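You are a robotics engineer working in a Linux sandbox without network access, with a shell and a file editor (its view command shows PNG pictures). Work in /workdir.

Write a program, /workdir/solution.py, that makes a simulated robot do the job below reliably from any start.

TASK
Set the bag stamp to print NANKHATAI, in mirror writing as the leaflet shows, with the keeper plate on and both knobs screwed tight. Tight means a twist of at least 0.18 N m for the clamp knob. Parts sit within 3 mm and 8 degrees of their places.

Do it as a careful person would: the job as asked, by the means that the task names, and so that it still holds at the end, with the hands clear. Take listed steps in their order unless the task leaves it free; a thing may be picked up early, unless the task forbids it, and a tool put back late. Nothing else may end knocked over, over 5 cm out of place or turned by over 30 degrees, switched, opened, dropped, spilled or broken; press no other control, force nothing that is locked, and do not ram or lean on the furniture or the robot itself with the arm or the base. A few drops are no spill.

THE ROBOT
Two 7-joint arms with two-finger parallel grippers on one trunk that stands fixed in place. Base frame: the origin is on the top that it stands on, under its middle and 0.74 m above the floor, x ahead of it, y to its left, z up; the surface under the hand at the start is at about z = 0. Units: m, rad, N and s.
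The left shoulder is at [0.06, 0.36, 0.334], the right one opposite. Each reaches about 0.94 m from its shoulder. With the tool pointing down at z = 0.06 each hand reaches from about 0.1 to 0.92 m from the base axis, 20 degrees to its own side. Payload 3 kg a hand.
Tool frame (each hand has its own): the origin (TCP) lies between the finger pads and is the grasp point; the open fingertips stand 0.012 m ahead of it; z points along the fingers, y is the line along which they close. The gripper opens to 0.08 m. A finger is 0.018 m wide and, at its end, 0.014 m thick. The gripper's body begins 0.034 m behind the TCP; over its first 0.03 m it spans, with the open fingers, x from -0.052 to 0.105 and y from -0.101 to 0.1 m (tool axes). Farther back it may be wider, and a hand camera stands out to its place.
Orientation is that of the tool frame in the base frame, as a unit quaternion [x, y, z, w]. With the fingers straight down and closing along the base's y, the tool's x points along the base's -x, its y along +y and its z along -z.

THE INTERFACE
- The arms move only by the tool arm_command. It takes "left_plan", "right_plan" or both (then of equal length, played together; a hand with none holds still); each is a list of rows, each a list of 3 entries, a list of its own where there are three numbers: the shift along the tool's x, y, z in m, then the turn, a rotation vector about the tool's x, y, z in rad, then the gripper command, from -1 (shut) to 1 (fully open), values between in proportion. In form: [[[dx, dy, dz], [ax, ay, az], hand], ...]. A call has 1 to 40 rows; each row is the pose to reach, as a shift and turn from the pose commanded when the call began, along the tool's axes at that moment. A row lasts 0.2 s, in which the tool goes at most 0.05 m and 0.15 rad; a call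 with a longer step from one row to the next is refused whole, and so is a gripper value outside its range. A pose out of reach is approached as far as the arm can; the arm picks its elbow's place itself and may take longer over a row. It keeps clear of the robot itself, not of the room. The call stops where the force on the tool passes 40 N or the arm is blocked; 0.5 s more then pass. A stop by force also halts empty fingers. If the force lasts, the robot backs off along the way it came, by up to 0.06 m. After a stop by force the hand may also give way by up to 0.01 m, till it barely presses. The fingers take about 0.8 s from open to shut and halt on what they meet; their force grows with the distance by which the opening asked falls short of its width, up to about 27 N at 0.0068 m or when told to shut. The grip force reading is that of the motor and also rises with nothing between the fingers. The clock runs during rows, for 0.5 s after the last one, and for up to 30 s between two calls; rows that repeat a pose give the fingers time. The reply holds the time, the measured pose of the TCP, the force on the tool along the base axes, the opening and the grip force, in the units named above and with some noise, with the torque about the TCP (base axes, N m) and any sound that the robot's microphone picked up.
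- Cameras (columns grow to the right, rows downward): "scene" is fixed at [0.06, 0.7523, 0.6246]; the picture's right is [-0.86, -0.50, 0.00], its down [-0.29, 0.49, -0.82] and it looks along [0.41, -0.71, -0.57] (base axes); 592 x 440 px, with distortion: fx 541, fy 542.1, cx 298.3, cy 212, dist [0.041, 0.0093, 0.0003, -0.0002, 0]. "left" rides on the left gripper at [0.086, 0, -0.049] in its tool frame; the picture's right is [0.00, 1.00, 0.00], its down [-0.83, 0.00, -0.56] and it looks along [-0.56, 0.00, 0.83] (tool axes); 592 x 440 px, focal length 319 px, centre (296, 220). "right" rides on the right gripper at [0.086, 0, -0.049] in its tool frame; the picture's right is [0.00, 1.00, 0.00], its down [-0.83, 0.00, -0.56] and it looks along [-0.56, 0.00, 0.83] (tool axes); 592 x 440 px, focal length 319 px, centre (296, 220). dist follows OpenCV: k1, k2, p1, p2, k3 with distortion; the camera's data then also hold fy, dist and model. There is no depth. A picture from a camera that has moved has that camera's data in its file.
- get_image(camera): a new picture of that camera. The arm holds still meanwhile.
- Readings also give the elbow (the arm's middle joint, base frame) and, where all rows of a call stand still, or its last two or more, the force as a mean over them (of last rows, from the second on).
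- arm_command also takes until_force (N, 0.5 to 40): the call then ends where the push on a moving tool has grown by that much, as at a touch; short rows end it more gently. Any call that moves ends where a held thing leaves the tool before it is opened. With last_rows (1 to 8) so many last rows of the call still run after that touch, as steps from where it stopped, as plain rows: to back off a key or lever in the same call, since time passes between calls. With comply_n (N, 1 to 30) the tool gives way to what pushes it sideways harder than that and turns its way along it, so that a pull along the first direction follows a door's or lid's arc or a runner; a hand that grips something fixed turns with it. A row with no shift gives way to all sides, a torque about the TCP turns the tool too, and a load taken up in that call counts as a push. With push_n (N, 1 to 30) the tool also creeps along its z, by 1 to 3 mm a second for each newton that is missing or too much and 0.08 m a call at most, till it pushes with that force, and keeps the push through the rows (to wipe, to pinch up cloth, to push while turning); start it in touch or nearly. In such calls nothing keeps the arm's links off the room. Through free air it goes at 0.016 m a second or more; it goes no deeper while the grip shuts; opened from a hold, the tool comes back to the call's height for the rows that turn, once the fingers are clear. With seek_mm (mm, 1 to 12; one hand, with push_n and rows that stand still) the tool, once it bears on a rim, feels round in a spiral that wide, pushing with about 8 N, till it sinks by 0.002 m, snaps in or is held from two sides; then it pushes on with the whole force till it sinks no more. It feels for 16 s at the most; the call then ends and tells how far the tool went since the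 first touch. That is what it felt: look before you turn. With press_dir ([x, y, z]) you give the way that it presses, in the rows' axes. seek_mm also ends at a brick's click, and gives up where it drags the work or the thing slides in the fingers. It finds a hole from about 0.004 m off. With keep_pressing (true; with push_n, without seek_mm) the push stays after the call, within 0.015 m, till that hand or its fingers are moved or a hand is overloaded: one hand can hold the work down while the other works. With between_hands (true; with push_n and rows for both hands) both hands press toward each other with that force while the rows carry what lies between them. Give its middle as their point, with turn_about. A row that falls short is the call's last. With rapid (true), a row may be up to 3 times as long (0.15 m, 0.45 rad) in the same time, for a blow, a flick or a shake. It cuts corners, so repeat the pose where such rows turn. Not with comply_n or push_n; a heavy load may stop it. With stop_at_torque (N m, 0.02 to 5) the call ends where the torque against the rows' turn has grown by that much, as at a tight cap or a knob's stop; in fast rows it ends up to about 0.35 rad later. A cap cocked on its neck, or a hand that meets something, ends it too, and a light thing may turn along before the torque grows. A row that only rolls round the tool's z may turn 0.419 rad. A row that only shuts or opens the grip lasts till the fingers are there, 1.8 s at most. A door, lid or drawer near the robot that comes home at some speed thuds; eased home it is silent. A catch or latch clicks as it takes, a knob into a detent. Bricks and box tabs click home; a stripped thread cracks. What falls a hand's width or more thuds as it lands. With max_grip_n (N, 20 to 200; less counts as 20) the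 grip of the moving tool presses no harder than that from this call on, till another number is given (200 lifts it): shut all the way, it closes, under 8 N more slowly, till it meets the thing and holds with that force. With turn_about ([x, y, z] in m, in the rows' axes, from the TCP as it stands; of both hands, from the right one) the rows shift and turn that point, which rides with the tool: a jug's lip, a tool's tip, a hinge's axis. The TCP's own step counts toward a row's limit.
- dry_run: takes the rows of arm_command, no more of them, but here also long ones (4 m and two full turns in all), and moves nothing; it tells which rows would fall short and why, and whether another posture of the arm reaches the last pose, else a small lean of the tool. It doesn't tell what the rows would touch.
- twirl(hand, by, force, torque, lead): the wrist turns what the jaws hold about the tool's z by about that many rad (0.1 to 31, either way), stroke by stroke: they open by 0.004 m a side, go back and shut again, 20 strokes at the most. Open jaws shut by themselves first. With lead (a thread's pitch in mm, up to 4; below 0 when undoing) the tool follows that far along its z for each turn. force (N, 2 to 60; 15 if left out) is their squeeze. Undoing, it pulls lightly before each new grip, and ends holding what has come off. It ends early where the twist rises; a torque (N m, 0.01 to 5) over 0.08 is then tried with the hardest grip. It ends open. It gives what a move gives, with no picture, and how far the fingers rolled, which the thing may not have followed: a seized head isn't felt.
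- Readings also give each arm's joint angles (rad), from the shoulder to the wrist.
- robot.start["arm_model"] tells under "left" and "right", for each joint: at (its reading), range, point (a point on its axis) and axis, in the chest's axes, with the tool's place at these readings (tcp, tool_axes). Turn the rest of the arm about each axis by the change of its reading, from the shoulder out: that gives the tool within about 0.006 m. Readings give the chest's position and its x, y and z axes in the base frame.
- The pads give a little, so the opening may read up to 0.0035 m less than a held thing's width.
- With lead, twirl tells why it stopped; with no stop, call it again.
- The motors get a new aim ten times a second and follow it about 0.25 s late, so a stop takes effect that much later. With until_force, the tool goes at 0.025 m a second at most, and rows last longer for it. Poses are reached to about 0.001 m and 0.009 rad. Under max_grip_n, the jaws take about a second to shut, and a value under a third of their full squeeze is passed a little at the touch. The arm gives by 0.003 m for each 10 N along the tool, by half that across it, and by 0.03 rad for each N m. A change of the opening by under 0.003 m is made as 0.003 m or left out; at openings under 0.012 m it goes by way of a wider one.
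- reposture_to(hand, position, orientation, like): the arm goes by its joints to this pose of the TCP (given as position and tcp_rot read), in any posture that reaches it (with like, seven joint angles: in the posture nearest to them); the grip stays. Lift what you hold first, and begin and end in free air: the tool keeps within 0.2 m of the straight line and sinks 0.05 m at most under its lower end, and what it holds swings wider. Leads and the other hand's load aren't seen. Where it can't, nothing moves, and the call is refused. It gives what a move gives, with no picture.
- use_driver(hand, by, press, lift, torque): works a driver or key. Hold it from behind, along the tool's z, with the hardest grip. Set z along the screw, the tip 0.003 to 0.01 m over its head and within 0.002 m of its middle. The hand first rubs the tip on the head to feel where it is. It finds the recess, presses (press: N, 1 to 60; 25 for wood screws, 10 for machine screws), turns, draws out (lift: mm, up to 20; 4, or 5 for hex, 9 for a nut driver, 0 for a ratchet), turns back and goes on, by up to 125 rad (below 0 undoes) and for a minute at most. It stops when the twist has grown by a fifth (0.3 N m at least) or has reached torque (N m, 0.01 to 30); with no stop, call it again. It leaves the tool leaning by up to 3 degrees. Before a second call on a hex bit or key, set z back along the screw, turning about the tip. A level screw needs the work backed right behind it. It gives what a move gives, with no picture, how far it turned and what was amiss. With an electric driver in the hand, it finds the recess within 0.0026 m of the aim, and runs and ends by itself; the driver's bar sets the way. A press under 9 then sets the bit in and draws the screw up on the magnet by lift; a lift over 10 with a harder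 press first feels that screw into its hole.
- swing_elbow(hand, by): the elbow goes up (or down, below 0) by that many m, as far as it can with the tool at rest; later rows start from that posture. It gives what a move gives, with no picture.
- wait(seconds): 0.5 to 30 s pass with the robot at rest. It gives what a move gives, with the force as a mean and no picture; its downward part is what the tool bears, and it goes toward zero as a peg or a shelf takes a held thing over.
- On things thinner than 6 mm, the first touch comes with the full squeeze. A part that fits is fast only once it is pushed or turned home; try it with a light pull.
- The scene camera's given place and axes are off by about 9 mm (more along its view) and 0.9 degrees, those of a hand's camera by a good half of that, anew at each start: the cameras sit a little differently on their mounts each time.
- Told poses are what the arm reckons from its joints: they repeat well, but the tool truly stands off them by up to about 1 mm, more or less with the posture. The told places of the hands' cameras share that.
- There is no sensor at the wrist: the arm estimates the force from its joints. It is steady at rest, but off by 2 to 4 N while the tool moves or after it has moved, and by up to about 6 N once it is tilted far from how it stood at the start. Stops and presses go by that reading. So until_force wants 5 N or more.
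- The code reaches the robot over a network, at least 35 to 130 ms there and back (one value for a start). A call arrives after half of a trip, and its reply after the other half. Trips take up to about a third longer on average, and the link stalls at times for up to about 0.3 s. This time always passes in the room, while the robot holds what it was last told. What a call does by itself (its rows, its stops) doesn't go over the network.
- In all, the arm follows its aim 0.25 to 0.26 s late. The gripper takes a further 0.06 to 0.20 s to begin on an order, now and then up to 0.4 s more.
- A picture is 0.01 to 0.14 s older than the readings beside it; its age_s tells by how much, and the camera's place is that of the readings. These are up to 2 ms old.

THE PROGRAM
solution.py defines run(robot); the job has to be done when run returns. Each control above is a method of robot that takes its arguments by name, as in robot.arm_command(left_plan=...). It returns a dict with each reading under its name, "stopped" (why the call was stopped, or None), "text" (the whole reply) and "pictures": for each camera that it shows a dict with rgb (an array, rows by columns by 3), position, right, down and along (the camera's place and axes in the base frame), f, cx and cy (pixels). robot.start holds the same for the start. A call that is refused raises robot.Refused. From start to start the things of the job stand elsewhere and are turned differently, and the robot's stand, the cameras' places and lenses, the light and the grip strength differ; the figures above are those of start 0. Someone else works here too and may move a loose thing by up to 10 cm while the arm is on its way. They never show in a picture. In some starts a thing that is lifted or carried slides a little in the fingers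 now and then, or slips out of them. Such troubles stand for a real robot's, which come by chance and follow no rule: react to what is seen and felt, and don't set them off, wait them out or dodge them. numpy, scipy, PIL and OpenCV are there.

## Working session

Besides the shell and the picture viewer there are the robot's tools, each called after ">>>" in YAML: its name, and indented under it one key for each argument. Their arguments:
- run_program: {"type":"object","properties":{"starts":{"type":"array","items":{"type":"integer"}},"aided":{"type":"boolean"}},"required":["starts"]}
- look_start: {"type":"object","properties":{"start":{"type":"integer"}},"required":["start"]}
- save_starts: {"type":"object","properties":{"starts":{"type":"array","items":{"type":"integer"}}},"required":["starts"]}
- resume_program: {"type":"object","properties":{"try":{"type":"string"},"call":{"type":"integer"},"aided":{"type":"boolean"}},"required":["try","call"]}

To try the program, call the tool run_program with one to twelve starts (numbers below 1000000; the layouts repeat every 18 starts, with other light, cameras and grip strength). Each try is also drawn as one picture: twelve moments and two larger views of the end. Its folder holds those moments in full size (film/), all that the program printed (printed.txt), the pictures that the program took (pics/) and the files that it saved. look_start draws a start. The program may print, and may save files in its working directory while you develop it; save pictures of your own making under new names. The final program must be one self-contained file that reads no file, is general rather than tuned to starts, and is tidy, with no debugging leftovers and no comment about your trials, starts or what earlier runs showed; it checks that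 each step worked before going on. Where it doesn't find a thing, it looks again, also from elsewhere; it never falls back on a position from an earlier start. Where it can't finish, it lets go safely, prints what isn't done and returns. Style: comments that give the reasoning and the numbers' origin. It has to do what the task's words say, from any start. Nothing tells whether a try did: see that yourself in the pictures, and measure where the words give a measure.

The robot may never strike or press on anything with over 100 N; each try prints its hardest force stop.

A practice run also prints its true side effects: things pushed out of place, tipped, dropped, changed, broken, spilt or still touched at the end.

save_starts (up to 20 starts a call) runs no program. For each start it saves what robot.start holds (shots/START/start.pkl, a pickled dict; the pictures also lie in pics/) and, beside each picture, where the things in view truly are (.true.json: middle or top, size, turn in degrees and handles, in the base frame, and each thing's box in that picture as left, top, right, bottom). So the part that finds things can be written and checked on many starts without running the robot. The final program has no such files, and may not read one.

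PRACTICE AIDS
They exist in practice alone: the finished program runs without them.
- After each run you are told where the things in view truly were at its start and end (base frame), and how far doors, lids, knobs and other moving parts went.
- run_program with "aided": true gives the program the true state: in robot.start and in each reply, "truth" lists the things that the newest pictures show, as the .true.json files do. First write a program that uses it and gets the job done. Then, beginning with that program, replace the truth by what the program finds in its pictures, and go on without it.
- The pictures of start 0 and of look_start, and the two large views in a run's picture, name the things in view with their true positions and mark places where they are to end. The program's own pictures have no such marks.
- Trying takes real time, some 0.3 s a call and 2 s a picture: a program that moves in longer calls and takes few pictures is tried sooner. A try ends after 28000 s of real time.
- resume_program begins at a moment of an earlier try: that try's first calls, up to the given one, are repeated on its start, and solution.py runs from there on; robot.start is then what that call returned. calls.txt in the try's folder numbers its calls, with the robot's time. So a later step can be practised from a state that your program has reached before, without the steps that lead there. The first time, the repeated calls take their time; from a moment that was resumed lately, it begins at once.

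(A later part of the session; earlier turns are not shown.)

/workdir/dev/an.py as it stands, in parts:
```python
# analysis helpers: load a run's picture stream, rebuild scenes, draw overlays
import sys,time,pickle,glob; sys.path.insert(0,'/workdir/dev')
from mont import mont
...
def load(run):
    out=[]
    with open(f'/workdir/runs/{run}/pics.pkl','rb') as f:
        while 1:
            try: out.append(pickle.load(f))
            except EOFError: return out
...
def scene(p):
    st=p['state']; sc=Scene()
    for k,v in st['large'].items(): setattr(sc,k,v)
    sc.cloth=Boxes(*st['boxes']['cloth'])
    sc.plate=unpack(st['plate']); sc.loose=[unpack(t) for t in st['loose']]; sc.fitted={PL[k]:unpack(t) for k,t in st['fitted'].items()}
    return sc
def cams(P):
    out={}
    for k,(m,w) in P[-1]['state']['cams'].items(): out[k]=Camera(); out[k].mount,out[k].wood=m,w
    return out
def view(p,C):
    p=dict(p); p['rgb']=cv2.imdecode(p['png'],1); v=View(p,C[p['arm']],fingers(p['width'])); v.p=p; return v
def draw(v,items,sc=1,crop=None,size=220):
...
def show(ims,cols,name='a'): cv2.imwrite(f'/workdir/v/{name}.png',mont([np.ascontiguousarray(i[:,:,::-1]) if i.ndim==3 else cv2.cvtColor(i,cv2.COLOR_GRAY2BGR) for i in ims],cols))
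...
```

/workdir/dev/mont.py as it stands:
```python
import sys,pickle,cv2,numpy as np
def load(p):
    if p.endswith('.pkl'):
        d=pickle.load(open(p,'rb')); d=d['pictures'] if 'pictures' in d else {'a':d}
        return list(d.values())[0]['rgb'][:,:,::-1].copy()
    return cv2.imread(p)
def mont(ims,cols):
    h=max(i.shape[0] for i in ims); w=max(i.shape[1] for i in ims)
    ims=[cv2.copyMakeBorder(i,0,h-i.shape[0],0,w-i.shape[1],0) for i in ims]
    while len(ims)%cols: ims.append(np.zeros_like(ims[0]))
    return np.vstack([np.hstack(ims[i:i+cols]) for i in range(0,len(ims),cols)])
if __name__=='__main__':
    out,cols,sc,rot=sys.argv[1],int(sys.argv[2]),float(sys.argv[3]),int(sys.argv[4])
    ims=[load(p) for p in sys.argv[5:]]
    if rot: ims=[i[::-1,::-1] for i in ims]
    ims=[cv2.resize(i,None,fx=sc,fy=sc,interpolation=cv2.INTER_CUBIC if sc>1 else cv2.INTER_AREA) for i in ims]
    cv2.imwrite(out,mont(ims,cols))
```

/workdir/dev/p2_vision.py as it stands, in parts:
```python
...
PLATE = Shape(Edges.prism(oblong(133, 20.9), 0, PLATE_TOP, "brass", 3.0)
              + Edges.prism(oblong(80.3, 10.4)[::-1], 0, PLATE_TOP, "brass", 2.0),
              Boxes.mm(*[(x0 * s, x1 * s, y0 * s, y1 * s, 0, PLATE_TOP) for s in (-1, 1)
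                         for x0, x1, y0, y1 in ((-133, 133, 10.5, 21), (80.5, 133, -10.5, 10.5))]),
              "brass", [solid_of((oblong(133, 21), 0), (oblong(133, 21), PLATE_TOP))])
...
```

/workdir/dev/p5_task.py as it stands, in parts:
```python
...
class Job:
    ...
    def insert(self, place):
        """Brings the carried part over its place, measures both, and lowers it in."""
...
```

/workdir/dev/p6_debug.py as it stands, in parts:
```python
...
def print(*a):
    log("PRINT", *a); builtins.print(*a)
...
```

>>> run_program:
  starts: [55,59,61,63,64,65,67,68,70]
  aided: true

```text
start 55: the program ran to its end; ended at 1326 s after 769 calls; force stops 0; side effects: none; picture: runs/028_start55/film.png
truly, at the start (base frame, m): stamp holder middle [0.345, 0.049, 0.017], turned -13.0 degrees; letter n block middle [0.403, 0.441, 0.007], turned 142.0 degrees; letter a block middle [0.352, 0.248, 0.024], turned -52.0 degrees; letter n block middle [0.338, 0.349, 0.024], turned -180.0 degrees; letter k block middle [0.303, 0.243, 0.024], turned 100.0 degrees; letter h block middle [0.443, 0.368, 0.024], turned -101.0 degrees; letter a block middle [0.252, 0.336, 0.024], turned -141.0 degrees; letter t block middle [0.352, 0.207, 0.024], turned 104.0 degrees; letter a block middle [0.349, 0.295, 0.024], turned 61.0 degrees; letter i block middle [0.33, 0.396, 0.024], turned -149.0 degrees; keeper plate middle [0.364, -0.229, 0.022], turned -3.0 degrees; clamp knob middle [0.379, -0.17, 0.014], turned 44.0 degrees; clamp knob middle [0.235, -0.298, 0.014], turned -113.0 degrees; stamp leaflet middle [0.625, 0.012, 0.133], turned -91.0 degrees; letter l block middle [0.405, 0.335, 0.024], turned -90.0 degrees; letter board middle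 [0.335, 0.31, 0.004], turned -90.0 degrees
truly, at the end (base frame, m): stamp holder middle [0.345, 0.048, 0.017], turned -13.0 degrees; letter n block middle [0.38, 0.041, 0.024], turned -13.0 degrees; letter a block middle [0.397, 0.036, 0.024], turned -13.0 degrees; letter n block middle [0.415, 0.032, 0.024], turned 167.0 degrees; letter k block middle [0.362, 0.044, 0.024], turned -13.0 degrees; letter h block middle [0.345, 0.049, 0.024], turned 167.0 degrees; letter a block middle [0.293, 0.061, 0.024], turned -13.0 degrees; letter t block middle [0.309, 0.057, 0.024], turned -13.0 degrees; letter a block middle [0.328, 0.052, 0.024], turned -13.0 degrees; letter i block middle [0.275, 0.065, 0.024], turned -13.0 degrees; keeper plate middle [0.359, 0.002, 0.012], turned -13.0 degrees; clamp knob middle [0.379, -0.17, 0.014], turned 44.0 degrees; clamp knob middle [0.235, -0.298, 0.014], turned -113.0 degrees; red towel middle [0.47, -0.484, 0.021], its own corners [[0.528, -0.578, 0.004], [0.454, -0.51, 0.001], [0.38, -0.479, 0.005], [0.516, -0.42, 0.007]], 20% lying open; letter l block middle [0.405, 0.335, 0.024], turned -90.0 degrees
test drop
the plate was lost on the way
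test drop
the plate was lost on the way
nothing can be taken for the keeper plate
nothing can be taken for the keeper plate
nothing can be taken for the keeper plate
nothing can be taken for the keeper plate
nothing can be taken for the keeper plate
nothing can be taken for the keeper plate
nothing can be taken for the keeper plate
nothing can be taken for the keeper plate
nothing can be taken for the keeper plate
nothing can be taken for the keeper plate
giving up on the keeper plate
Not done: the keeper plate is not on; knob 1 is not on; knob 2 is not on

start 59: the program ran to its end; ended at 1499 s after 886 calls; force stops 0; side effects: none; picture: runs/028_start59/film.png
truly, at the start (base frame, m): stamp holder middle [0.309, 0.037, 0.017], turned 41.0 degrees; letter n block middle [0.298, 0.318, 0.024], turned 70.0 degrees; letter a block middle [0.321, 0.214, 0.024], turned 128.0 degrees; letter n block middle [0.381, 0.408, 0.024], turned 97.0 degrees; letter k block middle [0.417, 0.352, 0.007], turned 96.0 degrees; letter h block middle [0.332, 0.407, 0.024], turned 55.0 degrees; letter a block middle [0.186, 0.226, 0.024], turned -125.0 degrees; letter t block middle [0.237, 0.385, 0.024], turned -18.0 degrees; letter a block middle [0.38, 0.247, 0.024], turned -63.0 degrees; letter i block middle [0.382, 0.198, 0.024], turned -95.0 degrees; keeper plate middle [0.3, -0.201, 0.022], turned -3.0 degrees; clamp knob middle [0.339, -0.153, 0.014], turned -79.0 degrees; stamp leaflet middle [0.568, 0.029, 0.133], turned -90.0 degrees; letter l block middle [0.351, 0.327, 0.024], turned -89.0 degrees; letter board middle [0.281, 0.301, 0.004], turned -89.0 degrees; letter e block middle [0.211, 0.276, 0.024], turned -89.0 degrees
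truly, at the end (base frame, m): red towel middle [0.42, -0.484, 0.021], its own corners [[0.478, -0.578, 0.004], [0.404, -0.511, 0.001], [0.33, -0.479, 0.005], [0.465, -0.42, 0.007]], 20% lying open; letter l block middle [0.351, 0.327, 0.024], turned -89.0 degrees
test drop
the plate was lost on the way
test drop
the plate was lost on the way
nothing can be taken for the keeper plate
test drop
the plate was lost on the way
the plate isn't where it was
nothing can be taken for the keeper plate
nothing can be taken for the keeper plate
nothing can be taken for the keeper plate
nothing can be taken for the keeper plate
nothing can be taken for the keeper plate
nothing can be taken for the keeper plate
nothing can be taken for the keeper plate
giving up on the keeper plate
Not done: the keeper plate is not on; knob 1 is not on; knob 2 is not on

start 61: the program ran to its end; ended at 1213 s after 717 calls; force stops 0; side effects: none; picture: runs/028_start61/film.png
truly, at the start (base frame, m): stamp holder middle [0.367, -0.084, 0.017], turned 59.0 degrees; letter n block middle [0.251, 0.093, 0.024], turned -39.0 degrees; letter a block middle [0.323, 0.133, 0.024], turned 112.0 degrees; letter n block middle [0.474, 0.149, 0.007], turned 161.0 degrees; letter k block middle [0.349, 0.328, 0.016], turned -85.0 degrees; letter h block middle [0.352, 0.221, 0.024], turned 90.0 degrees; letter a block middle [0.341, 0.185, 0.024], turned 131.0 degrees; letter t block middle [0.42, 0.103, 0.024], turned 173.0 degrees; letter i block middle [0.453, 0.25, 0.024], turned -177.0 degrees; keeper plate middle [0.345, -0.313, 0.022], turned 6.0 degrees; clamp knob middle [0.392, -0.409, 0.014], turned -24.0 degrees; clamp knob middle [0.379, -0.257, 0.014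], turned 113.0 degrees; stamp leaflet middle [0.613, 0.052, 0.133], turned -85.0 degrees; letter l block middle [0.412, 0.215, 0.024], turned -93.0 degrees; letter board middle [0.34, 0.194, 0.004], turned -93.0 degrees; letter e block middle [0.269, 0.173, 0.024], turned -93.0 degrees
truly, at the end (base frame, m): stamp holder middle [0.368, -0.082, 0.017], turned 59.0 degrees; letter n block middle [0.331, -0.144, 0.024], turned -121.0 degrees; letter a block middle [0.34, -0.129, 0.024], turned -121.0 degrees; letter n block middle [0.349, -0.113, 0.024], turned -120.0 degrees; letter k block middle [0.358, -0.098, 0.024], turned -120.0 degrees; letter h block middle [0.367, -0.082, 0.024], turned 59.0 degrees; letter a block middle [0.377, -0.067, 0.024], turned -121.0 degrees; letter t block middle [0.386, -0.051, 0.024], turned -121.0 degrees; letter a block middle [0.395, -0.036, 0.024], turned -121.0 degrees; letter i block middle [0.404, -0.02, 0.024], turned 59.0 degrees; keeper plate middle [0.367, -0.082, 0.02], turned 59.0 degrees; clamp knob middle [0.392, -0.409, 0.014], turned -24.0 degrees; clamp knob middle [0.38, -0.258, 0.014], turned 113.0 degrees; red towel middle [0.47, -0.584, 0.021], its own corners [[0.528, -0.678, 0.004], [0.454, -0.61, 0.001], [0.38, -0.579, 0.005], [0.516, -0.52, 0.007]], 20% lying open
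test drop
the plate was lost on the way
test drop
the plate was lost on the way
test drop
the plate was lost on the way
nothing can be taken for the keeper plate
nothing can be taken for the keeper plate
nothing can be taken for the keeper plate
nothing can be taken for the keeper plate
nothing can be taken for the keeper plate
nothing can be taken for the keeper plate
nothing can be taken for the keeper plate
nothing can be taken for the keeper plate
nothing can be taken for the keeper plate
giving up on the keeper plate
Not done: the keeper plate is not on; knob 1 is not on; knob 2 is not on

start 63: the program ran to its end; ended at 1025 s after 684 calls; force stops 0; side effects: st knob0 on the floor; picture: runs/028_start63/film.png
truly, at the start (base frame, m): stamp holder middle [0.299, 0.061, 0.017], turned -173.0 degrees; letter n block middle [0.43, 0.379, 0.011], turned -88.0 degrees; letter a block middle [0.198, 0.173, 0.007], turned -165.0 degrees; letter n block middle [0.305, 0.333, 0.024], turned -35.0 degrees; letter k block middle [0.178, 0.268, 0.024], turned 2.0 degrees; letter h block middle [0.363, 0.448, 0.007], turned 143.0 degrees; letter a block middle [0.264, 0.225, 0.024], turned -79.0 degrees; letter t block middle [0.305, 0.273, 0.024], turned -143.0 degrees; letter a block middle [0.373, 0.273, 0.024], turned -73.0 degrees; letter i block middle [0.352, 0.201, 0.024], turned 94.0 degrees; keeper plate middle [0.305, -0.215, 0.022], turned 0.0 degrees; clamp knob middle [0.296, -0.154, 0.014], turned -28.0 degrees; clamp knob middle [0.248, -0.326, 0.011], turned 80.0 degrees; stamp leaflet middle [0.551, 0.114, 0.133], turned -90.0 degrees; letter l block middle [0.355, 0.335, 0.024], turned -90.0 degrees; letter board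 middle [0.285, 0.31, 0.004], turned -90.0 degrees
truly, at the end (base frame, m): stamp holder middle [0.299, 0.061, 0.017], turned -173.0 degrees; letter n block middle [0.264, 0.057, 0.024], turned 8.0 degrees; letter a block middle [0.317, 0.064, 0.024], turned -172.0 degrees; letter n block middle [0.227, 0.051, 0.024], turned -173.0 degrees; letter k block middle [0.281, 0.059, 0.024], turned -172.0 degrees; letter h block middle [0.299, 0.061, 0.024], turned -172.0 degrees; letter a block middle [0.353, 0.068, 0.024], turned -172.0 degrees; letter t block middle [0.334, 0.066, 0.024], turned -172.0 degrees; letter a block middle [0.246, 0.054, 0.024], turned -173.0 degrees; letter i block middle [0.371, 0.07, 0.024], turned 8.0 degrees; keeper plate middle [0.299, 0.061, 0.02], turned 7.0 degrees; clamp knob middle [0.258, -0.327, 0.01], turned 81.0 degrees; red towel middle [0.42, -0.484, 0.021], its own corners [[0.478, -0.578, 0.004], [0.404, -0.511, 0.001], [0.33, -0.479, 0.005], [0.466, -0.42, 0.007]], 20% lying open; letter l block middle [0.355, 0.335, 0.024], turned -90.0 degrees
test drop
the plate was lost on the way
test drop
the plate was lost on the way
test drop
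the plate was lost on the way
there is no place to set the knob down
there is no place to set the knob down
there is no place to set the knob down
there is no place to set the knob down
there is no place to set the knob down
there is no place to set the knob down
there is no place to set the knob down
there is no place to set the knob down
there is no place to set the knob down
there is no place to set the knob down
there is no place to set the knob down
there is no place to set the knob down
giving up on knob 1
Not done: knob 1 is not on; knob 2 is not on

start 64: the program ran to its end; ended at 1645 s after 998 calls; force stops 0; side effects: none; picture: runs/028_start64/film.png
truly, at the start (base frame, m): stamp holder middle [0.335, -0.054, 0.017], turned 166.0 degrees; letter n block middle [0.347, 0.165, 0.024], turned 10.0 degrees; letter a block middle [0.304, 0.065, 0.007], turned 102.0 degrees; letter n block middle [0.459, 0.082, 0.007], turned 90.0 degrees; letter k block middle [0.326, 0.285, 0.024], turned -169.0 degrees; letter h block middle [0.203, 0.142, 0.011], turned -95.0 degrees; letter a block middle [0.43, 0.274, 0.024], turned -113.0 degrees; letter t block middle [0.399, 0.122, 0.024], turned -57.0 degrees; letter a block middle [0.227, 0.305, 0.024], turned -62.0 degrees; letter i block middle [0.215, 0.253, 0.016], turned 16.0 degrees; keeper plate middle [0.368, -0.288, 0.022], turned 1.0 degrees; clamp knob middle [0.235, -0.382, 0.014], turned -13.0 degrees; clamp knob middle [0.37, -0.347, 0.014], turned 174.0 degrees; letter l block middle [0.408, 0.238, 0.024], turned -88.0 degrees; stamp leaflet middle [0.625, -0.075, 0.133], turned -90.0 degrees; letter board middle [0.339, 0.211, 0.004], turned -88.0 degrees
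truly, at the end (base frame, m): stamp holder middle [0.338, -0.053, 0.017], turned 166.0 degrees; letter n block middle [0.408, -0.071, 0.024], turned -14.0 degrees; letter a block middle [0.321, -0.05, 0.024], turned -14.0 degrees; letter n block middle [0.373, -0.063, 0.024], turned -14.0 degrees; letter k block middle [0.356, -0.058, 0.024], turned -14.0 degrees; letter h block middle [0.338, -0.054, 0.024], turned 166.0 degrees; letter a block middle [0.39, -0.067, 0.024], turned -14.0 degrees; letter t block middle [0.303, -0.045, 0.024], turned -13.0 degrees; letter a block middle [0.286, -0.039, 0.025], turned -14.0 degrees; letter i block middle [0.268, -0.036, 0.024], turned 166.0 degrees; keeper plate middle [0.343, -0.065, 0.035], turned -11.0 degrees; clamp knob middle [0.235, -0.382, 0.014], turned -13.0 degrees; clamp knob middle [0.37, -0.347, 0.014], turned 174.0 degrees; red towel middle [0.47, -0.584, 0.021], its own corners [[0.528, -0.678, 0.004], [0.454, -0.61, 0.001], [0.38, -0.579, 0.005], [0.516, -0.52, 0.007]], 20% lying open
the left arm finds no way to [0.19 0.14 0.07]
the left arm finds no way to [0.19 0.14 0.07]
the left arm was stopped on its way: stopped (left hand): the held thing left the tool; the commanded pose is now the measured one
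the block was lost on the way
the left hand is stuck: stopped in row 5 (left hand): the held thing left the tool; the commanded pose is now the measured one
the block K was lost on the way
the left arm was stopped on its way: stopped (left hand): the held thing left the tool; the commanded pose is now the measured one
the block was lost on the way
the left arm was stopped on its way: stopped (left hand): the held thing left the tool; the commanded pose is now the measured one
the block was lost on the way
test drop
the plate was lost on the way
test drop
the plate was lost on the way
nothing can be taken for the keeper plate
nothing can be taken for the keeper plate
nothing can be taken for the keeper plate
nothing can be taken for the keeper plate
nothing can be taken for the keeper plate
nothing can be taken for the keeper plate
nothing can be taken for the keeper plate
nothing can be taken for the keeper plate
nothing can be taken for the keeper plate
nothing can be taken for the keeper plate
giving up on the keeper plate
Not done: the keeper plate is not on; knob 1 is not on; knob 2 is not on

start 65: the program ran to its end; ended at 1266 s after 797 calls; force stops 0; side effects: none; picture: runs/028_start65/film.png
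truly, at the start (base frame, m): stamp holder middle [0.319, 0.099, 0.017], turned -52.0 degrees; letter n block middle [0.201, 0.354, 0.007], turned -179.0 degrees; letter a block middle [0.443, 0.455, 0.024], turned 77.0 degrees; letter n block middle [0.361, 0.327, 0.024], turned 30.0 degrees; letter k block middle [0.366, 0.284, 0.024], turned -162.0 degrees; letter h block middle [0.245, 0.509, 0.011], turned 6.0 degrees; letter a block middle [0.371, 0.395, 0.024], turned -166.0 degrees; letter t block middle [0.443, 0.397, 0.024], turned 100.0 degrees; letter a block middle [0.326, 0.281, 0.024], turned -89.0 degrees; letter i block middle [0.397, 0.495, 0.007], turned -101.0 degrees; keeper plate middle [0.355, -0.165, 0.022], turned 0.0 degrees; clamp knob middle [0.346, -0.292, 0.006], turned -5.0 degrees; clamp knob middle [0.336, -0.113, 0.014], turned -101.0 degrees; stamp leaflet middle [0.621, 0.048, 0.133], turned -89.0 degrees; letter l block middle [0.405, 0.385, 0.024], turned -90.0 degrees; letter board middle [0.335, 0.36, 0.004], turned -90.0 degrees
truly, at the end (base frame, m): stamp holder middle [0.321, 0.099, 0.017], turned -52.0 degrees; letter n block middle [0.343, 0.071, 0.024], turned -52.0 degrees; letter a block middle [0.354, 0.056, 0.024], turned -52.0 degrees; letter n block middle [0.365, 0.042, 0.024], turned -52.0 degrees; letter k block middle [0.332, 0.085, 0.024], turned -52.0 degrees; letter h block middle [0.321, 0.099, 0.024], turned -52.0 degrees; letter a block middle [0.31, 0.113, 0.024], turned -52.0 degrees; letter t block middle [0.299, 0.127, 0.024], turned -51.0 degrees; letter a block middle [0.288, 0.142, 0.024], turned -52.0 degrees; letter i block middle [0.277, 0.156, 0.024], turned 128.0 degrees; keeper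 plate middle [0.323, 0.08, 0.034], turned -49.0 degrees; clamp knob middle [0.346, -0.292, 0.006], turned -5.0 degrees; clamp knob middle [0.336, -0.112, 0.014], turned -101.0 degrees; letter l block middle [0.405, 0.385, 0.024], turned -90.0 degrees; red towel middle [0.47, -0.434, 0.021], its own corners [[0.528, -0.528, 0.004], [0.454, -0.46, 0.001], [0.38, -0.429, 0.005], [0.516, -0.37, 0.007]], 20% lying open; letter e block middle [0.265, 0.335, 0.024], turned -90.0 degrees
test drop
the plate was lost on the way
test drop
the plate was lost on the way
test drop
the plate was lost on the way
nothing can be taken for the keeper plate
nothing can be taken for the keeper plate
nothing can be taken for the keeper plate
nothing can be taken for the keeper plate
nothing can be taken for the keeper plate
nothing can be taken for the keeper plate
nothing can be taken for the keeper plate
nothing can be taken for the keeper plate
nothing can be taken for the keeper plate
giving up on the keeper plate
Not done: the keeper plate is not on; knob 1 is not on; knob 2 is not on

start 67: the program ran to its end; ended at 1913 s after 1515 calls; force stops 0; side effects: none; picture: runs/028_start67/film.png
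truly, at the start (base frame, m): stamp holder middle [0.334, -0.02, 0.017], turned -101.0 degrees; letter n block middle [0.357, 0.243, 0.024], turned 124.0 degrees; letter a block middle [0.397, 0.177, 0.024], turned 109.0 degrees; letter n block middle [0.473, 0.28, 0.007], turned 10.0 degrees; letter k block middle [0.341, 0.193, 0.024], turned -69.0 degrees; letter h block middle [0.273, 0.315, 0.024], turned 160.0 degrees; letter a block middle [0.206, 0.325, 0.007], turned 160.0 degrees; letter t block middle [0.479, 0.221, 0.011], turned -84.0 degrees; letter a block middle [0.218, 0.202, 0.024], turned 93.0 degrees; letter i block middle [0.265, 0.371, 0.024], turned 47.0 degrees; keeper plate middle [0.356, -0.268, 0.022], turned -4.0 degrees; clamp knob middle [0.27, -0.325, 0.014], turned 153.0 degrees; clamp knob middle [0.36, -0.336, 0.014], turned -34.0 degrees; stamp leaflet middle [0.625, -0.077, 0.133], turned -91.0 degrees; letter l block middle [0.404, 0.289, 0.024], turned -95.0 degrees; letter board middle [0.332, 0.271, 0.004], turned -95.0 degrees
truly, at the end (base frame, m): stamp holder middle [0.333, -0.02, 0.017], turned -102.0 degrees; letter n block middle [0.319, -0.091, 0.024], turned 78.0 degrees; letter a block middle [0.322, -0.073, 0.024], turned -102.0 degrees; letter n block middle [0.326, -0.056, 0.024], turned 78.0 degrees; letter k block middle [0.33, -0.038, 0.024], turned -102.0 degrees; letter h block middle [0.333, -0.02, 0.024], turned -102.0 degrees; letter a block middle [0.345, 0.033, 0.024], turned -102.0 degrees; letter t block middle [0.341, 0.015, 0.024], turned -102.0 degrees; letter a block middle [0.337, -0.003, 0.024], turned -101.0 degrees; letter i block middle [0.348, 0.051, 0.024], turned 78.0 degrees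; keeper plate middle [0.333, -0.02, 0.02], turned -102.0 degrees; clamp knob middle [0.409, -0.145, 0.013], turned -91.0 degrees; clamp knob middle [0.31, -0.133, 0.034], turned 15.0 degrees; red towel middle [0.47, -0.534, 0.021], its own corners [[0.528, -0.628, 0.004], [0.454, -0.561, 0.001], [0.38, -0.529, 0.005], [0.515, -0.47, 0.007]], 20% lying open
the left arm refuses reposture_to: it found no way there; nothing moved
the right hand is stuck: stopped in row 5 (right hand): the held thing left the tool; the commanded pose is now the measured one
the plate was lost on the way
test drop
the plate was lost on the way
test drop
the plate was lost on the way
nothing can be taken for the keeper plate
nothing can be taken for the keeper plate
the right arm was stopped on its way: stopped (right hand): the held thing left the tool; the commanded pose is now the measured one
the plate was lost on the way
the knob isn't where it was
giving up on knob 2
Not done: knob 2 is not on

start 68: the program ran to its end; ended at 1394 s after 931 calls; force stops 1, the hardest at 40 N; side effects: none; picture: runs/028_start68/film.png
truly, at the start (base frame, m): stamp holder middle [0.285, -0.133, 0.017], turned 17.0 degrees; letter n block middle [0.365, 0.079, 0.007], turned 168.0 degrees; letter a block middle [0.427, 0.152, 0.024], turned -4.0 degrees; letter n block middle [0.211, 0.327, 0.011], turned -95.0 degrees; letter k block middle [0.232, 0.157, 0.024], turned 34.0 degrees; letter h block middle [0.369, 0.174, 0.024], turned -85.0 degrees; letter a block middle [0.284, 0.089, 0.007], turned 121.0 degrees; letter t block middle [0.445, 0.325, 0.016], turned 78.0 degrees; letter a block middle [0.217, 0.298, 0.007], turned -43.0 degrees; letter i block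 middle [0.317, 0.17, 0.024], turned -97.0 degrees; keeper plate middle [0.346, -0.302, 0.022], turned -3.0 degrees; clamp knob middle [0.247, -0.449, 0.006], turned -59.0 degrees; clamp knob middle [0.349, -0.406, 0.014], turned 95.0 degrees; stamp leaflet middle [0.622, -0.185, 0.133], turned -90.0 degrees; letter l block middle [0.41, 0.23, 0.024], turned -102.0 degrees; letter board middle [0.337, 0.22, 0.004], turned -102.0 degrees
truly, at the end (base frame, m): stamp holder middle [0.282, -0.13, 0.017], turned 16.0 degrees; letter n block middle [0.213, -0.149, 0.024], turned -164.0 degrees; letter a block middle [0.23, -0.145, 0.024], turned -164.0 degrees; letter n block middle [0.247, -0.14, 0.024], turned 15.0 degrees; letter k block middle [0.264, -0.135, 0.024], turned -164.0 degrees; letter h block middle [0.282, -0.13, 0.024], turned -164.0 degrees; letter a block middle [0.299, -0.125, 0.024], turned -164.0 degrees; letter t block middle [0.317, -0.12, 0.024], turned -164.0 degrees; letter a block middle [0.334, -0.116, 0.024], turned -164.0 degrees; letter i block middle [0.351, -0.111, 0.024], turned -164.0 degrees; keeper plate middle [0.282, -0.13, 0.02], turned 16.0 degrees; clamp knob middle [0.171, -0.161, 0.034], turned -14.0 degrees; clamp knob middle [0.393, -0.099, 0.034], turned -56.0 degrees; red towel middle [0.47, -0.584, 0.021], its own corners [[0.528, -0.678, 0.004], [0.454, -0.61, 0.001], [0.38, -0.579, 0.005], [0.516, -0.52, 0.007]], 20% lying open
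nothing can be taken for letter 3 (N)
nothing can be taken for letter 3 (N)
the left arm was stopped on its way: stopped (left hand): the held thing left the tool; the commanded pose is now the measured one
the block was lost on the way
test drop
the plate was lost on the way
the fingers didn't shut on the plate as they should
the fingers didn't shut on the plate as they should
test drop
the plate was lost on the way
test drop
the plate was lost on the way
The stamp is set to print NANKHATAI.

start 70: the program ran to its end; ended at 1911 s after 1103 calls; force stops 1, the hardest at 40 N; side effects: none; picture: runs/028_start70/film.png
truly, at the start (base frame, m): stamp holder middle [0.315, -0.015, 0.017], turned -178.0 degrees; letter n block middle [0.316, 0.121, 0.024], turned 81.0 degrees; letter a block middle [0.356, 0.287, 0.024], turned 117.0 degrees; letter n block middle [0.415, 0.315, 0.024], turned -132.0 degrees; letter k block middle [0.45, 0.073, 0.007], turned 122.0 degrees; letter h block middle [0.367, 0.177, 0.024], turned -13.0 degrees; letter a block middle [0.194, 0.31, 0.007], turned 13.0 degrees; letter t block middle [0.402, 0.145, 0.024], turned 142.0 degrees; letter a block middle [0.319, 0.194, 0.024], turned -130.0 degrees; letter i block middle [0.267, 0.074, 0.007], turned 161.0 degrees; keeper plate middle [0.355, -0.315, 0.022], turned 0.0 degrees; clamp knob middle [0.347, -0.259, 0.014], turned -95.0 degrees; clamp knob middle [0.247, -0.452, 0.006], turned 147.0 degrees; stamp leaflet middle [0.612, -0.071, 0.133], turned -91.0 degrees; letter l block middle [0.405, 0.235, 0.024], turned -90.0 degrees; letter board middle [0.335, 0.21, 0.004], turned -90.0 degrees
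truly, at the end (base frame, m): stamp holder middle [0.316, -0.016, 0.017], turned -178.0 degrees; letter n block middle [0.353, -0.014, 0.024], turned -178.0 degrees; letter a block middle [0.299, -0.016, 0.024], turned 2.0 degrees; letter n block middle [0.389, -0.013, 0.024], turned -178.0 degrees; letter k block middle [0.334, -0.015, 0.024], turned 1.0 degrees; letter h block middle [0.317, -0.016, 0.024], turned -177.0 degrees; letter a block middle [0.262, -0.018, 0.024], turned 2.0 degrees; letter t block middle [0.281, -0.017, 0.024], turned 2.0 degrees; letter a block middle [0.371, -0.013, 0.024], turned 2.0 degrees; letter i block middle [0.245, -0.018, 0.024], turned 2.0 degrees; keeper plate middle [0.32, -0.025, 0.034], turned -175.0 degrees; clamp knob middle [0.328, -0.284, 0.014], turned -65.0 degrees; clamp knob middle [0.247, -0.452, 0.006], turned 147.0 degrees; red towel middle [0.47, -0.584, 0.021], its own corners [[0.528, -0.678, 0.004], [0.454, -0.611, 0.001], [0.38, -0.579, 0.005], [0.515, -0.52, 0.007]], 20% lying open
the right arm was stopped on its way: stopped (right hand): the held thing left the tool; the commanded pose is now the measured one
the block A was lost on the way
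the left arm was stopped on its way: stopped (left hand): the held thing left the tool; the commanded pose is now the measured one
the block A was lost on the way
the left hand is stuck: stopped in row 5 (left hand): the held thing left the tool; the commanded pose is now the measured one
the block I was lost on the way
the right arm was stopped on its way: stopped (right hand): the held thing left the tool; the commanded pose is now the measured one
the block I was lost on the way
test drop
the plate was lost on the way
the right arm was stopped on its way: stopped (right hand): the held thing left the tool; the commanded pose is now the measured one
the plate was lost on the way
the right arm was stopped on its way: stopped (right hand): the held thing left the tool; the commanded pose is now the measured one
the plate was lost on the way
test drop
the plate was lost on the way
nothing can be taken for the keeper plate
nothing can be taken for the keeper plate
nothing can be taken for the keeper plate
nothing can be taken for the keeper plate
nothing can be taken for the keeper plate
nothing can be taken for the keeper plate
nothing can be taken for the keeper plate
giving up on the keeper plate
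Not done: the keeper plate is not on; knob 1 is not on; knob 2 is not on
```

```bash
cd /workdir; for s in 55 59 61 64 65 70; do echo == $s; grep -E "\] (plate|TESTDROP|take plate|PRINT the plate|find holder|held plate)" runs/028_start$s/log.txt | cut -c1-200 | awk '{k=$3} k=="find"{n++; if(n>4) next} k=="plate"{m++; if(m>7) next} {print}'; done
```

```text
== 55
[335 507s] plate [ 363.53 -228.89   22.78] 20.18139941905621 yaw 177.2008827940422 roll, pitch [0. 0.] [([0.364, -0.229, 0.022], -3.0, 0)]
[335 507s] take plate [ 0.36 -0.23  0.02] right c1.6 w42/52 tilt -0 roll 0 at [-14.   0.   7.] low 15.2
[346 522s] TESTDROP plate 0.5103072976013591 [ 0.39 -0.09  0.08] in holder [ 0.08 -0.13  0.08]
[349 527s] PRINT the plate was lost on the way
[356 540s] find holder 1.0 [-0.49 -0.1   0.1 ] -0.0012139017579574454
[363 552s] plate [380.04 -92.33  -0.8 ] 0.19619899212529932 yaw 171.5474544717542 roll, pitch [ 0. -0.] [([0.381, -0.093, 0.002], -9.0, 0)]
[363 552s] take plate [ 0.38 -0.09  0.  ] right c2.9 w42/52 tilt 0 roll 0 at [-14.   0.  14.] low 1.7
[374 568s] TESTDROP plate 0.7197843475591731 [0.37 0.01 0.08] in holder [ 0.04 -0.03  0.08]
[377 571s] PRINT the plate was lost on the way
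[385 585s] find holder 0.64 [ 0.21  0.13 -0.24] 0.041193121163156904
[391 596s] plate [359.6    3.04  10.74] 10.140287938062315 yaw 166.84700733854424 roll, pitch [-29.15  -0.28] [([0.359, 0.002, 0.012], -13.0, 28)]
[397 606s] find holder 0.49 [-0.05  0.62 -0.01] 0.6728052556120373
[428 666s] find holder 0.52 [-0.06  0.95  0.  ] 0.04878279955961856
== 59
[377 613s] plate [ 300.61 -201.06   21.3 ] 20.10012564918505 yaw 177.4868779772984 roll, pitch [-0.  0.] [([0.3, -0.201, 0.022], -3.0, 0)]
[377 613s] take plate [ 0.3  -0.2   0.02] right c2.2 w42/52 tilt 0 roll 0 at [14. -0.  7.] low 15.1
[390 633s] TESTDROP plate 0.41002983663009374 [ 0.36 -0.07  0.13] in holder [0.03 0.11 0.13]
[393 637s] PRINT the plate was lost on the way
[401 650s] find holder 0.91 [-0.44  0.09  0.07] -0.047127422884627374
[408 663s] plate [357.1  -46.08  30.79] 31.79182273274714 yaw 89.79292627403053 roll, pitch [2.18 4.14] [([0.357, -0.045, 0.033], 90.0, 5)]
[408 663s] take plate [ 0.36 -0.05  0.03] right c1.3 w42/52 tilt -4 roll 2 at [-14.   0.   7.] low 25.1
[419 680s] TESTDROP plate 0.8105217613950048 [0.31 0.01 0.08] in holder [0.01 0.02 0.08]
[422 684s] PRINT the plate was lost on the way
[430 696s] find holder 0.99 [-0.03 -0.27 -0.22] 0.09697597431549004
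[436 705s] plate [341.29   3.54  10.33] 8.725464512747228 yaw 40.39313739087317 roll, pitch [26.79  0.07] [([0.342, 0.004, 0.011], 41.0, 27)]
[442 716s] find holder 0.86 [ 0.19 -0.45 -0.09] 0.034978230046224947
[473 770s] take plate [0.34 0.   0.01] left c10.6 w10/16 tilt 0 roll -27 at [14. 16. 14.] low 17.2
[486 786s] held plate 0.77 110 [ 0.09  0.21 -0.59] [-1.01 -0.11 -0.08]
[491 790s] held plate 0.99 141 [ 0.01 -0.13 -0.26] [-0.23 -0.07  0.03]
[497 800s] take plate [ 0.3  -0.2   0.02] left c1.1 w42/52 tilt 0 roll -0 at [-14.   0.   7.] low 15.1
[508 818s] TESTDROP plate 0.9315240115798452 [0.3  0.01 0.08] in holder [0.02 0.01 0.08]
[511 822s] PRINT the plate was lost on the way
[517 830s] find holder 0.67 [-0.08  0.87 -0.01] 0.022920469969591736
[523 839s] plate [312.61  24.31  33.11] 35.509812091471666 yaw 37.81250256702104 roll, pitch [42.47  0.06] [([0.313, 0.024, 0.034], 38.0, 42)]
[523 839s] take plate [0.31 0.02 0.04] left c5.7 w42/52 tilt 0 roll -42 at [14. -0. 14.] low 36.6
[528 844s] PRINT the plate isn't where it was
[541 866s] plate [312.38  24.31  32.68] 32.683839184413976 yaw 37.80627507120565 roll, pitch [42.38  0.09] [([0.313, 0.024, 0.034], 38.0, 42)]
== 61
[371 579s] plate [ 343.72 -312.1    21.2 ] 20.199329549475873 yaw 6.412939497939047 roll, pitch [ 0. -0.] [([0.345, -0.313, 0.022], 6.0, 0)]
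[371 579s] take plate [ 0.34 -0.31  0.02] right c2.3 w42/52 tilt 0 roll 0 at [-14.   0.   7.] low 15.2
[384 600s] TESTDROP plate 0.3264065843967979 [ 0.43 -0.23  0.13] in holder [0.1  0.13 0.13]
[387 604s] PRINT the plate was lost on the way
[393 613s] find holder 0.67 [-1.61 -0.23  0.09] -0.17130946871819072
[399 623s] plate [ 434.37 -205.42   12.71] 12.311185904064324 yaw 91.22285882043509 roll, pitch [16.27 -2.98] [([0.435, -0.207, 0.014], 91.0, 15)]
[399 623s] take plate [ 0.43 -0.21  0.01] right c3.9 w42/52 tilt 3 roll 16 at [-14.   0.  14.] low 14.0
[410 639s] TESTDROP plate 0.6285790629563707 [ 0.4  -0.13  0.09] in holder [0.03 0.05 0.09]
[413 643s] PRINT the plate was lost on the way
[419 651s] find holder 0.71 [ 0.86 -0.7   0.08] 0.33538649243724505
[431 672s] plate [ 402.42 -122.66   20.16] 20.157172765484475 yaw 70.18645220144812 roll, pitch [ 0. -0.] [([0.403, -0.123, 0.021], 70.0, 1)]
[431 672s] take plate [ 0.4  -0.12  0.02] right c4.9 w42/48 tilt 0 roll 0 at [-14.   0.  14.] low 21.7
[442 689s] TESTDROP plate 0.9486323999294091 [ 0.36 -0.1   0.08] in holder [0.02 0.   0.08]
[445 692s] PRINT the plate was lost on the way
[451 700s] find holder 0.71 [-1.01 -0.23  0.05] -0.4018978578751321
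[457 709s] plate [368.42 -82.58  12.49] 12.489281021493266 yaw 59.70500957581259 roll, pitch [-24.05   0.28] [([0.367, -0.082, 0.02], 59.0, 0)]
[463 718s] find holder 0.66 [0.66 0.12 0.1 ] 0.007702492709187779
== 64
[206 342s] find holder 1.0 [ 1.13 -0.03  0.05] -0.11344543710775698
[214 360s] find holder 1.0 [0.05 0.02 0.02] 0.019715524933124878
[240 403s] find holder 1.0 [-0.08  0.06  0.01] -0.006037079978532018
[355 562s] find holder 1.0 [ 1.16 -0.19 -0.01] -0.07925643649625687
[634 987s] plate [ 368.27 -288.03   20.12] 20.124887286419355 yaw 0.42464458409383554 roll, pitch [-0.  0.] [([0.368, -0.288, 0.022], 1.0, 0)]
[634 987s] take plate [ 0.37 -0.29  0.02] right c1.7 w42/52 tilt 0 roll 0 at [14. -0.  7.] low 15.1
[645 1002s] TESTDROP plate 0.6397814726790112 [ 0.38 -0.14  0.08] in holder [ 0.06 -0.07  0.08]
[648 1005s] PRINT the plate was lost on the way
[660 1023s] plate [ 367.64 -138.7     0.34] 0.13531999684453797 yaw 170.87199121016772 roll, pitch [-0. -0.] [([0.367, -0.139, 0.002], -9.0, 0)]
[660 1023s] take plate [ 0.37 -0.14  0.  ] right c3.0 w42/52 tilt 0 roll -0 at [-14.   0.  14.] low 1.6
[671 1037s] TESTDROP plate 0.8542819322677654 [ 0.36 -0.07  0.08] in holder [ 0.02 -0.01  0.08]
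[674 1041s] PRINT the plate was lost on the way
[686 1058s] plate [342.63 -63.25  33.56] 35.1622599694495 yaw 169.0971530402429 roll, pitch [-48.04  -0.18] [([0.343, -0.065, 0.035], -11.0, 47)]
== 65
[428 627s] plate [ 355.67 -164.83   20.43] 20.033531703349038 yaw 0.03531609443972302 roll, pitch [-0. -0.] [([0.355, -0.165, 0.022], 0.0, 0)]
[428 627s] take plate [ 0.36 -0.16  0.02] right c1.4 w42/52 tilt -0 roll 0 at [14. -0.  7.] low 15.0
[439 642s] TESTDROP plate 0.646750214418553 [ 0.36 -0.    0.08] in holder [ 0.11 -0.03  0.08]
[442 645s] PRINT the plate was lost on the way
[450 659s] find holder 0.96 [ 0.94  0.29 -0.01] 0.19003180752108761
[456 667s] plate [349.39  -1.75   8.74] 11.53515705513113 yaw 153.5607231046205 roll, pitch [-34.36  -0.29] [([0.349, -0.001, 0.014], -26.0, 35)]
[456 667s] take plate [ 0.35 -0.    0.01] left c9.8 w10/16 tilt -0 roll 34 at [ 30. -16.  14.] low 21.5
[468 681s] held plate 0.82 106 [ 0.3   0.18 -0.93] [1.35 0.11 0.  ]
[473 685s] held plate 0.93 120 [ 0.27 -0.06 -0.06] [-0.09  0.18  0.17]
[479 694s] take plate [ 0.36 -0.17  0.02] left c1.4 w42/52 tilt -0 roll -0 at [-14.   0.   7.] low 15.1
[490 712s] TESTDROP plate 0.8104081018540236 [0.35 0.04 0.08] in holder [ 0.06 -0.01  0.08]
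[493 716s] PRINT the plate was lost on the way
[499 727s] find holder 1.0 [-0.01 -0.05  0.03] -0.007366639555659154
[505 737s] plate [309.77  25.46  -0.47] 0.129699812769325 yaw 128.53359666240812 roll, pitch [-0. -0.] [([0.31, 0.026, 0.002], -51.0, 0)]
[505 737s] take plate [0.31 0.03 0.  ] left c5.9 w10/16 tilt 0 roll -0 at [-14.  16.  14.] low 1.6
[517 756s] held plate 0.88 131 [-0.06  0.06  0.26] [-0.22  0.01  0.22]
[521 759s] held plate 0.94 135 [-0.03  0.23  0.05] [-0.04  0.02  0.03]
[527 768s] take plate [ 0.36 -0.17  0.02] left c1.2 w42/52 tilt 0 roll -0 at [-14.   0.   7.] low 15.0
[538 782s] TESTDROP plate 0.9413293922399059 [0.34 0.07 0.08] in holder [ 0.03 -0.    0.08]
[541 785s] PRINT the plate was lost on the way
[547 797s] find holder 0.74 [-0.06  0.13 -0.04] -0.030670400733479295
[553 808s] plate [324.45  79.77  32.15] 32.15450584820158 yaw 131.2645859673995 roll, pitch [-44.5   -0.27] [([0.323, 0.08, 0.034], -49.0, 44)]
[559 818s] find holder 0.76 [-0.07 -0.   -0.04] -0.020627767046583614
== 70
[374 625s] find holder 0.99 [-0.25 -0.26 -0.15] -0.03427414390602265
[435 732s] find holder 0.91 [ 0.35  0.27 -0.14] -0.10658249773027993
[578 959s] find holder 0.97 [-0.68 -1.6  -0.3 ] -0.3334355551179853
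[661 1086s] find holder 0.99 [-0.42 -0.04  0.  ] 0.008300027197590274
[696 1140s] plate [ 355.29 -314.48   20.59] 20.18804262300095 yaw 0.13080945446631326 roll, pitch [-0.  0.] [([0.355, -0.315, 0.022], 0.0, 0)]
[696 1140s] take plate [ 0.36 -0.31  0.02] right c1.8 w42/52 tilt 0 roll 0 at [14. -0.  7.] low 15.2
[707 1156s] TESTDROP plate 0.33422362947349415 [ 0.39 -0.22  0.07] in holder [ 0.06 -0.21  0.07]
[710 1159s] PRINT the plate was lost on the way
[726 1192s] plate [ 373.8  -222.27    0.24] 0.043206663411512414 yaw 1.067524530146571 roll, pitch [ 0. -0.] [([0.374, -0.223, 0.002], 1.0, 0)]
[726 1192s] take plate [ 0.37 -0.22  0.  ] right c6.4 w10/16 tilt 0 roll 0 at [-14.  16.  14.] low 1.5
[738 1211s] held plate 0.91 145 [ 0.18 -0.13  0.95] [-0.62 -0.02 -0.09]
[741 1216s] PRINT the plate was lost on the way
[757 1244s] plate [ 380.83 -265.02   17.26] 16.461921591435495 yaw 42.1574404501534 roll, pitch [ 8.75 -5.08] [([0.38, -0.266, 0.017], 42.0, 10)]
[757 1244s] take plate [ 0.38 -0.27  0.02] right c5.4 w42/52 tilt 5 roll 9 at [-14.   0.  14.] low 18.4
[770 1265s] PRINT the plate was lost on the way
[786 1294s] plate [ 376.93 -184.7     7.48] 7.481295006032604 yaw 90.39160713986989 roll, pitch [ 0. -0.] [([0.376, -0.184, 0.007], 90.0, 2)]
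[786 1294s] take plate [ 0.38 -0.18  0.01] right c1.8 w42/52 tilt 0 roll 0 at [-14.   0.   9.] low 4.5
[797 1313s] TESTDROP plate 0.9573872268763206 [ 0.33 -0.02  0.08] in holder [ 0.02 -0.01  0.08]
[800 1316s] PRINT the plate was lost on the way
[825 1368s] plate [319.46 -23.89  31.85] 33.05031350539265 yaw 5.241130693136039 roll, pitch [42.76  0.01] [([0.32, -0.025, 0.034], -175.0, 42)]
```

```bash
cd /workdir; export OMP_NUM_THREADS=1; cat > dev/t54.py <<'E'
import sys; sys.path.insert(0,'/workdir/dev')
from an import *
ims=[]
for s,call in ((55,391),(59,523),(61,457),(64,686),(65,553),(70,825)):
    P=load(f'028_start{s}'); C=cams(P); i=max(k for k,p in enumerate(P) if p['state']['call']<=call); print(s,i,P[i]['label'])
    for j in (i-1,i):
        v=view(P[j],C); sc=scene(P[i+1]); im=draw(v,[(PLATE,sc.plate.T)],1.25,crop=sc.plate.middle,size=300); cv2.putText(im,f"{s} {j}",(5,18),0,0.6,(0,255,0),2); ims.append(im)
show(ims,4)
E
python3 dev/t54.py
```

```text
55 69 look
59 94 look
61 84 look
64 126 look
65 102 look
70 156 look
```

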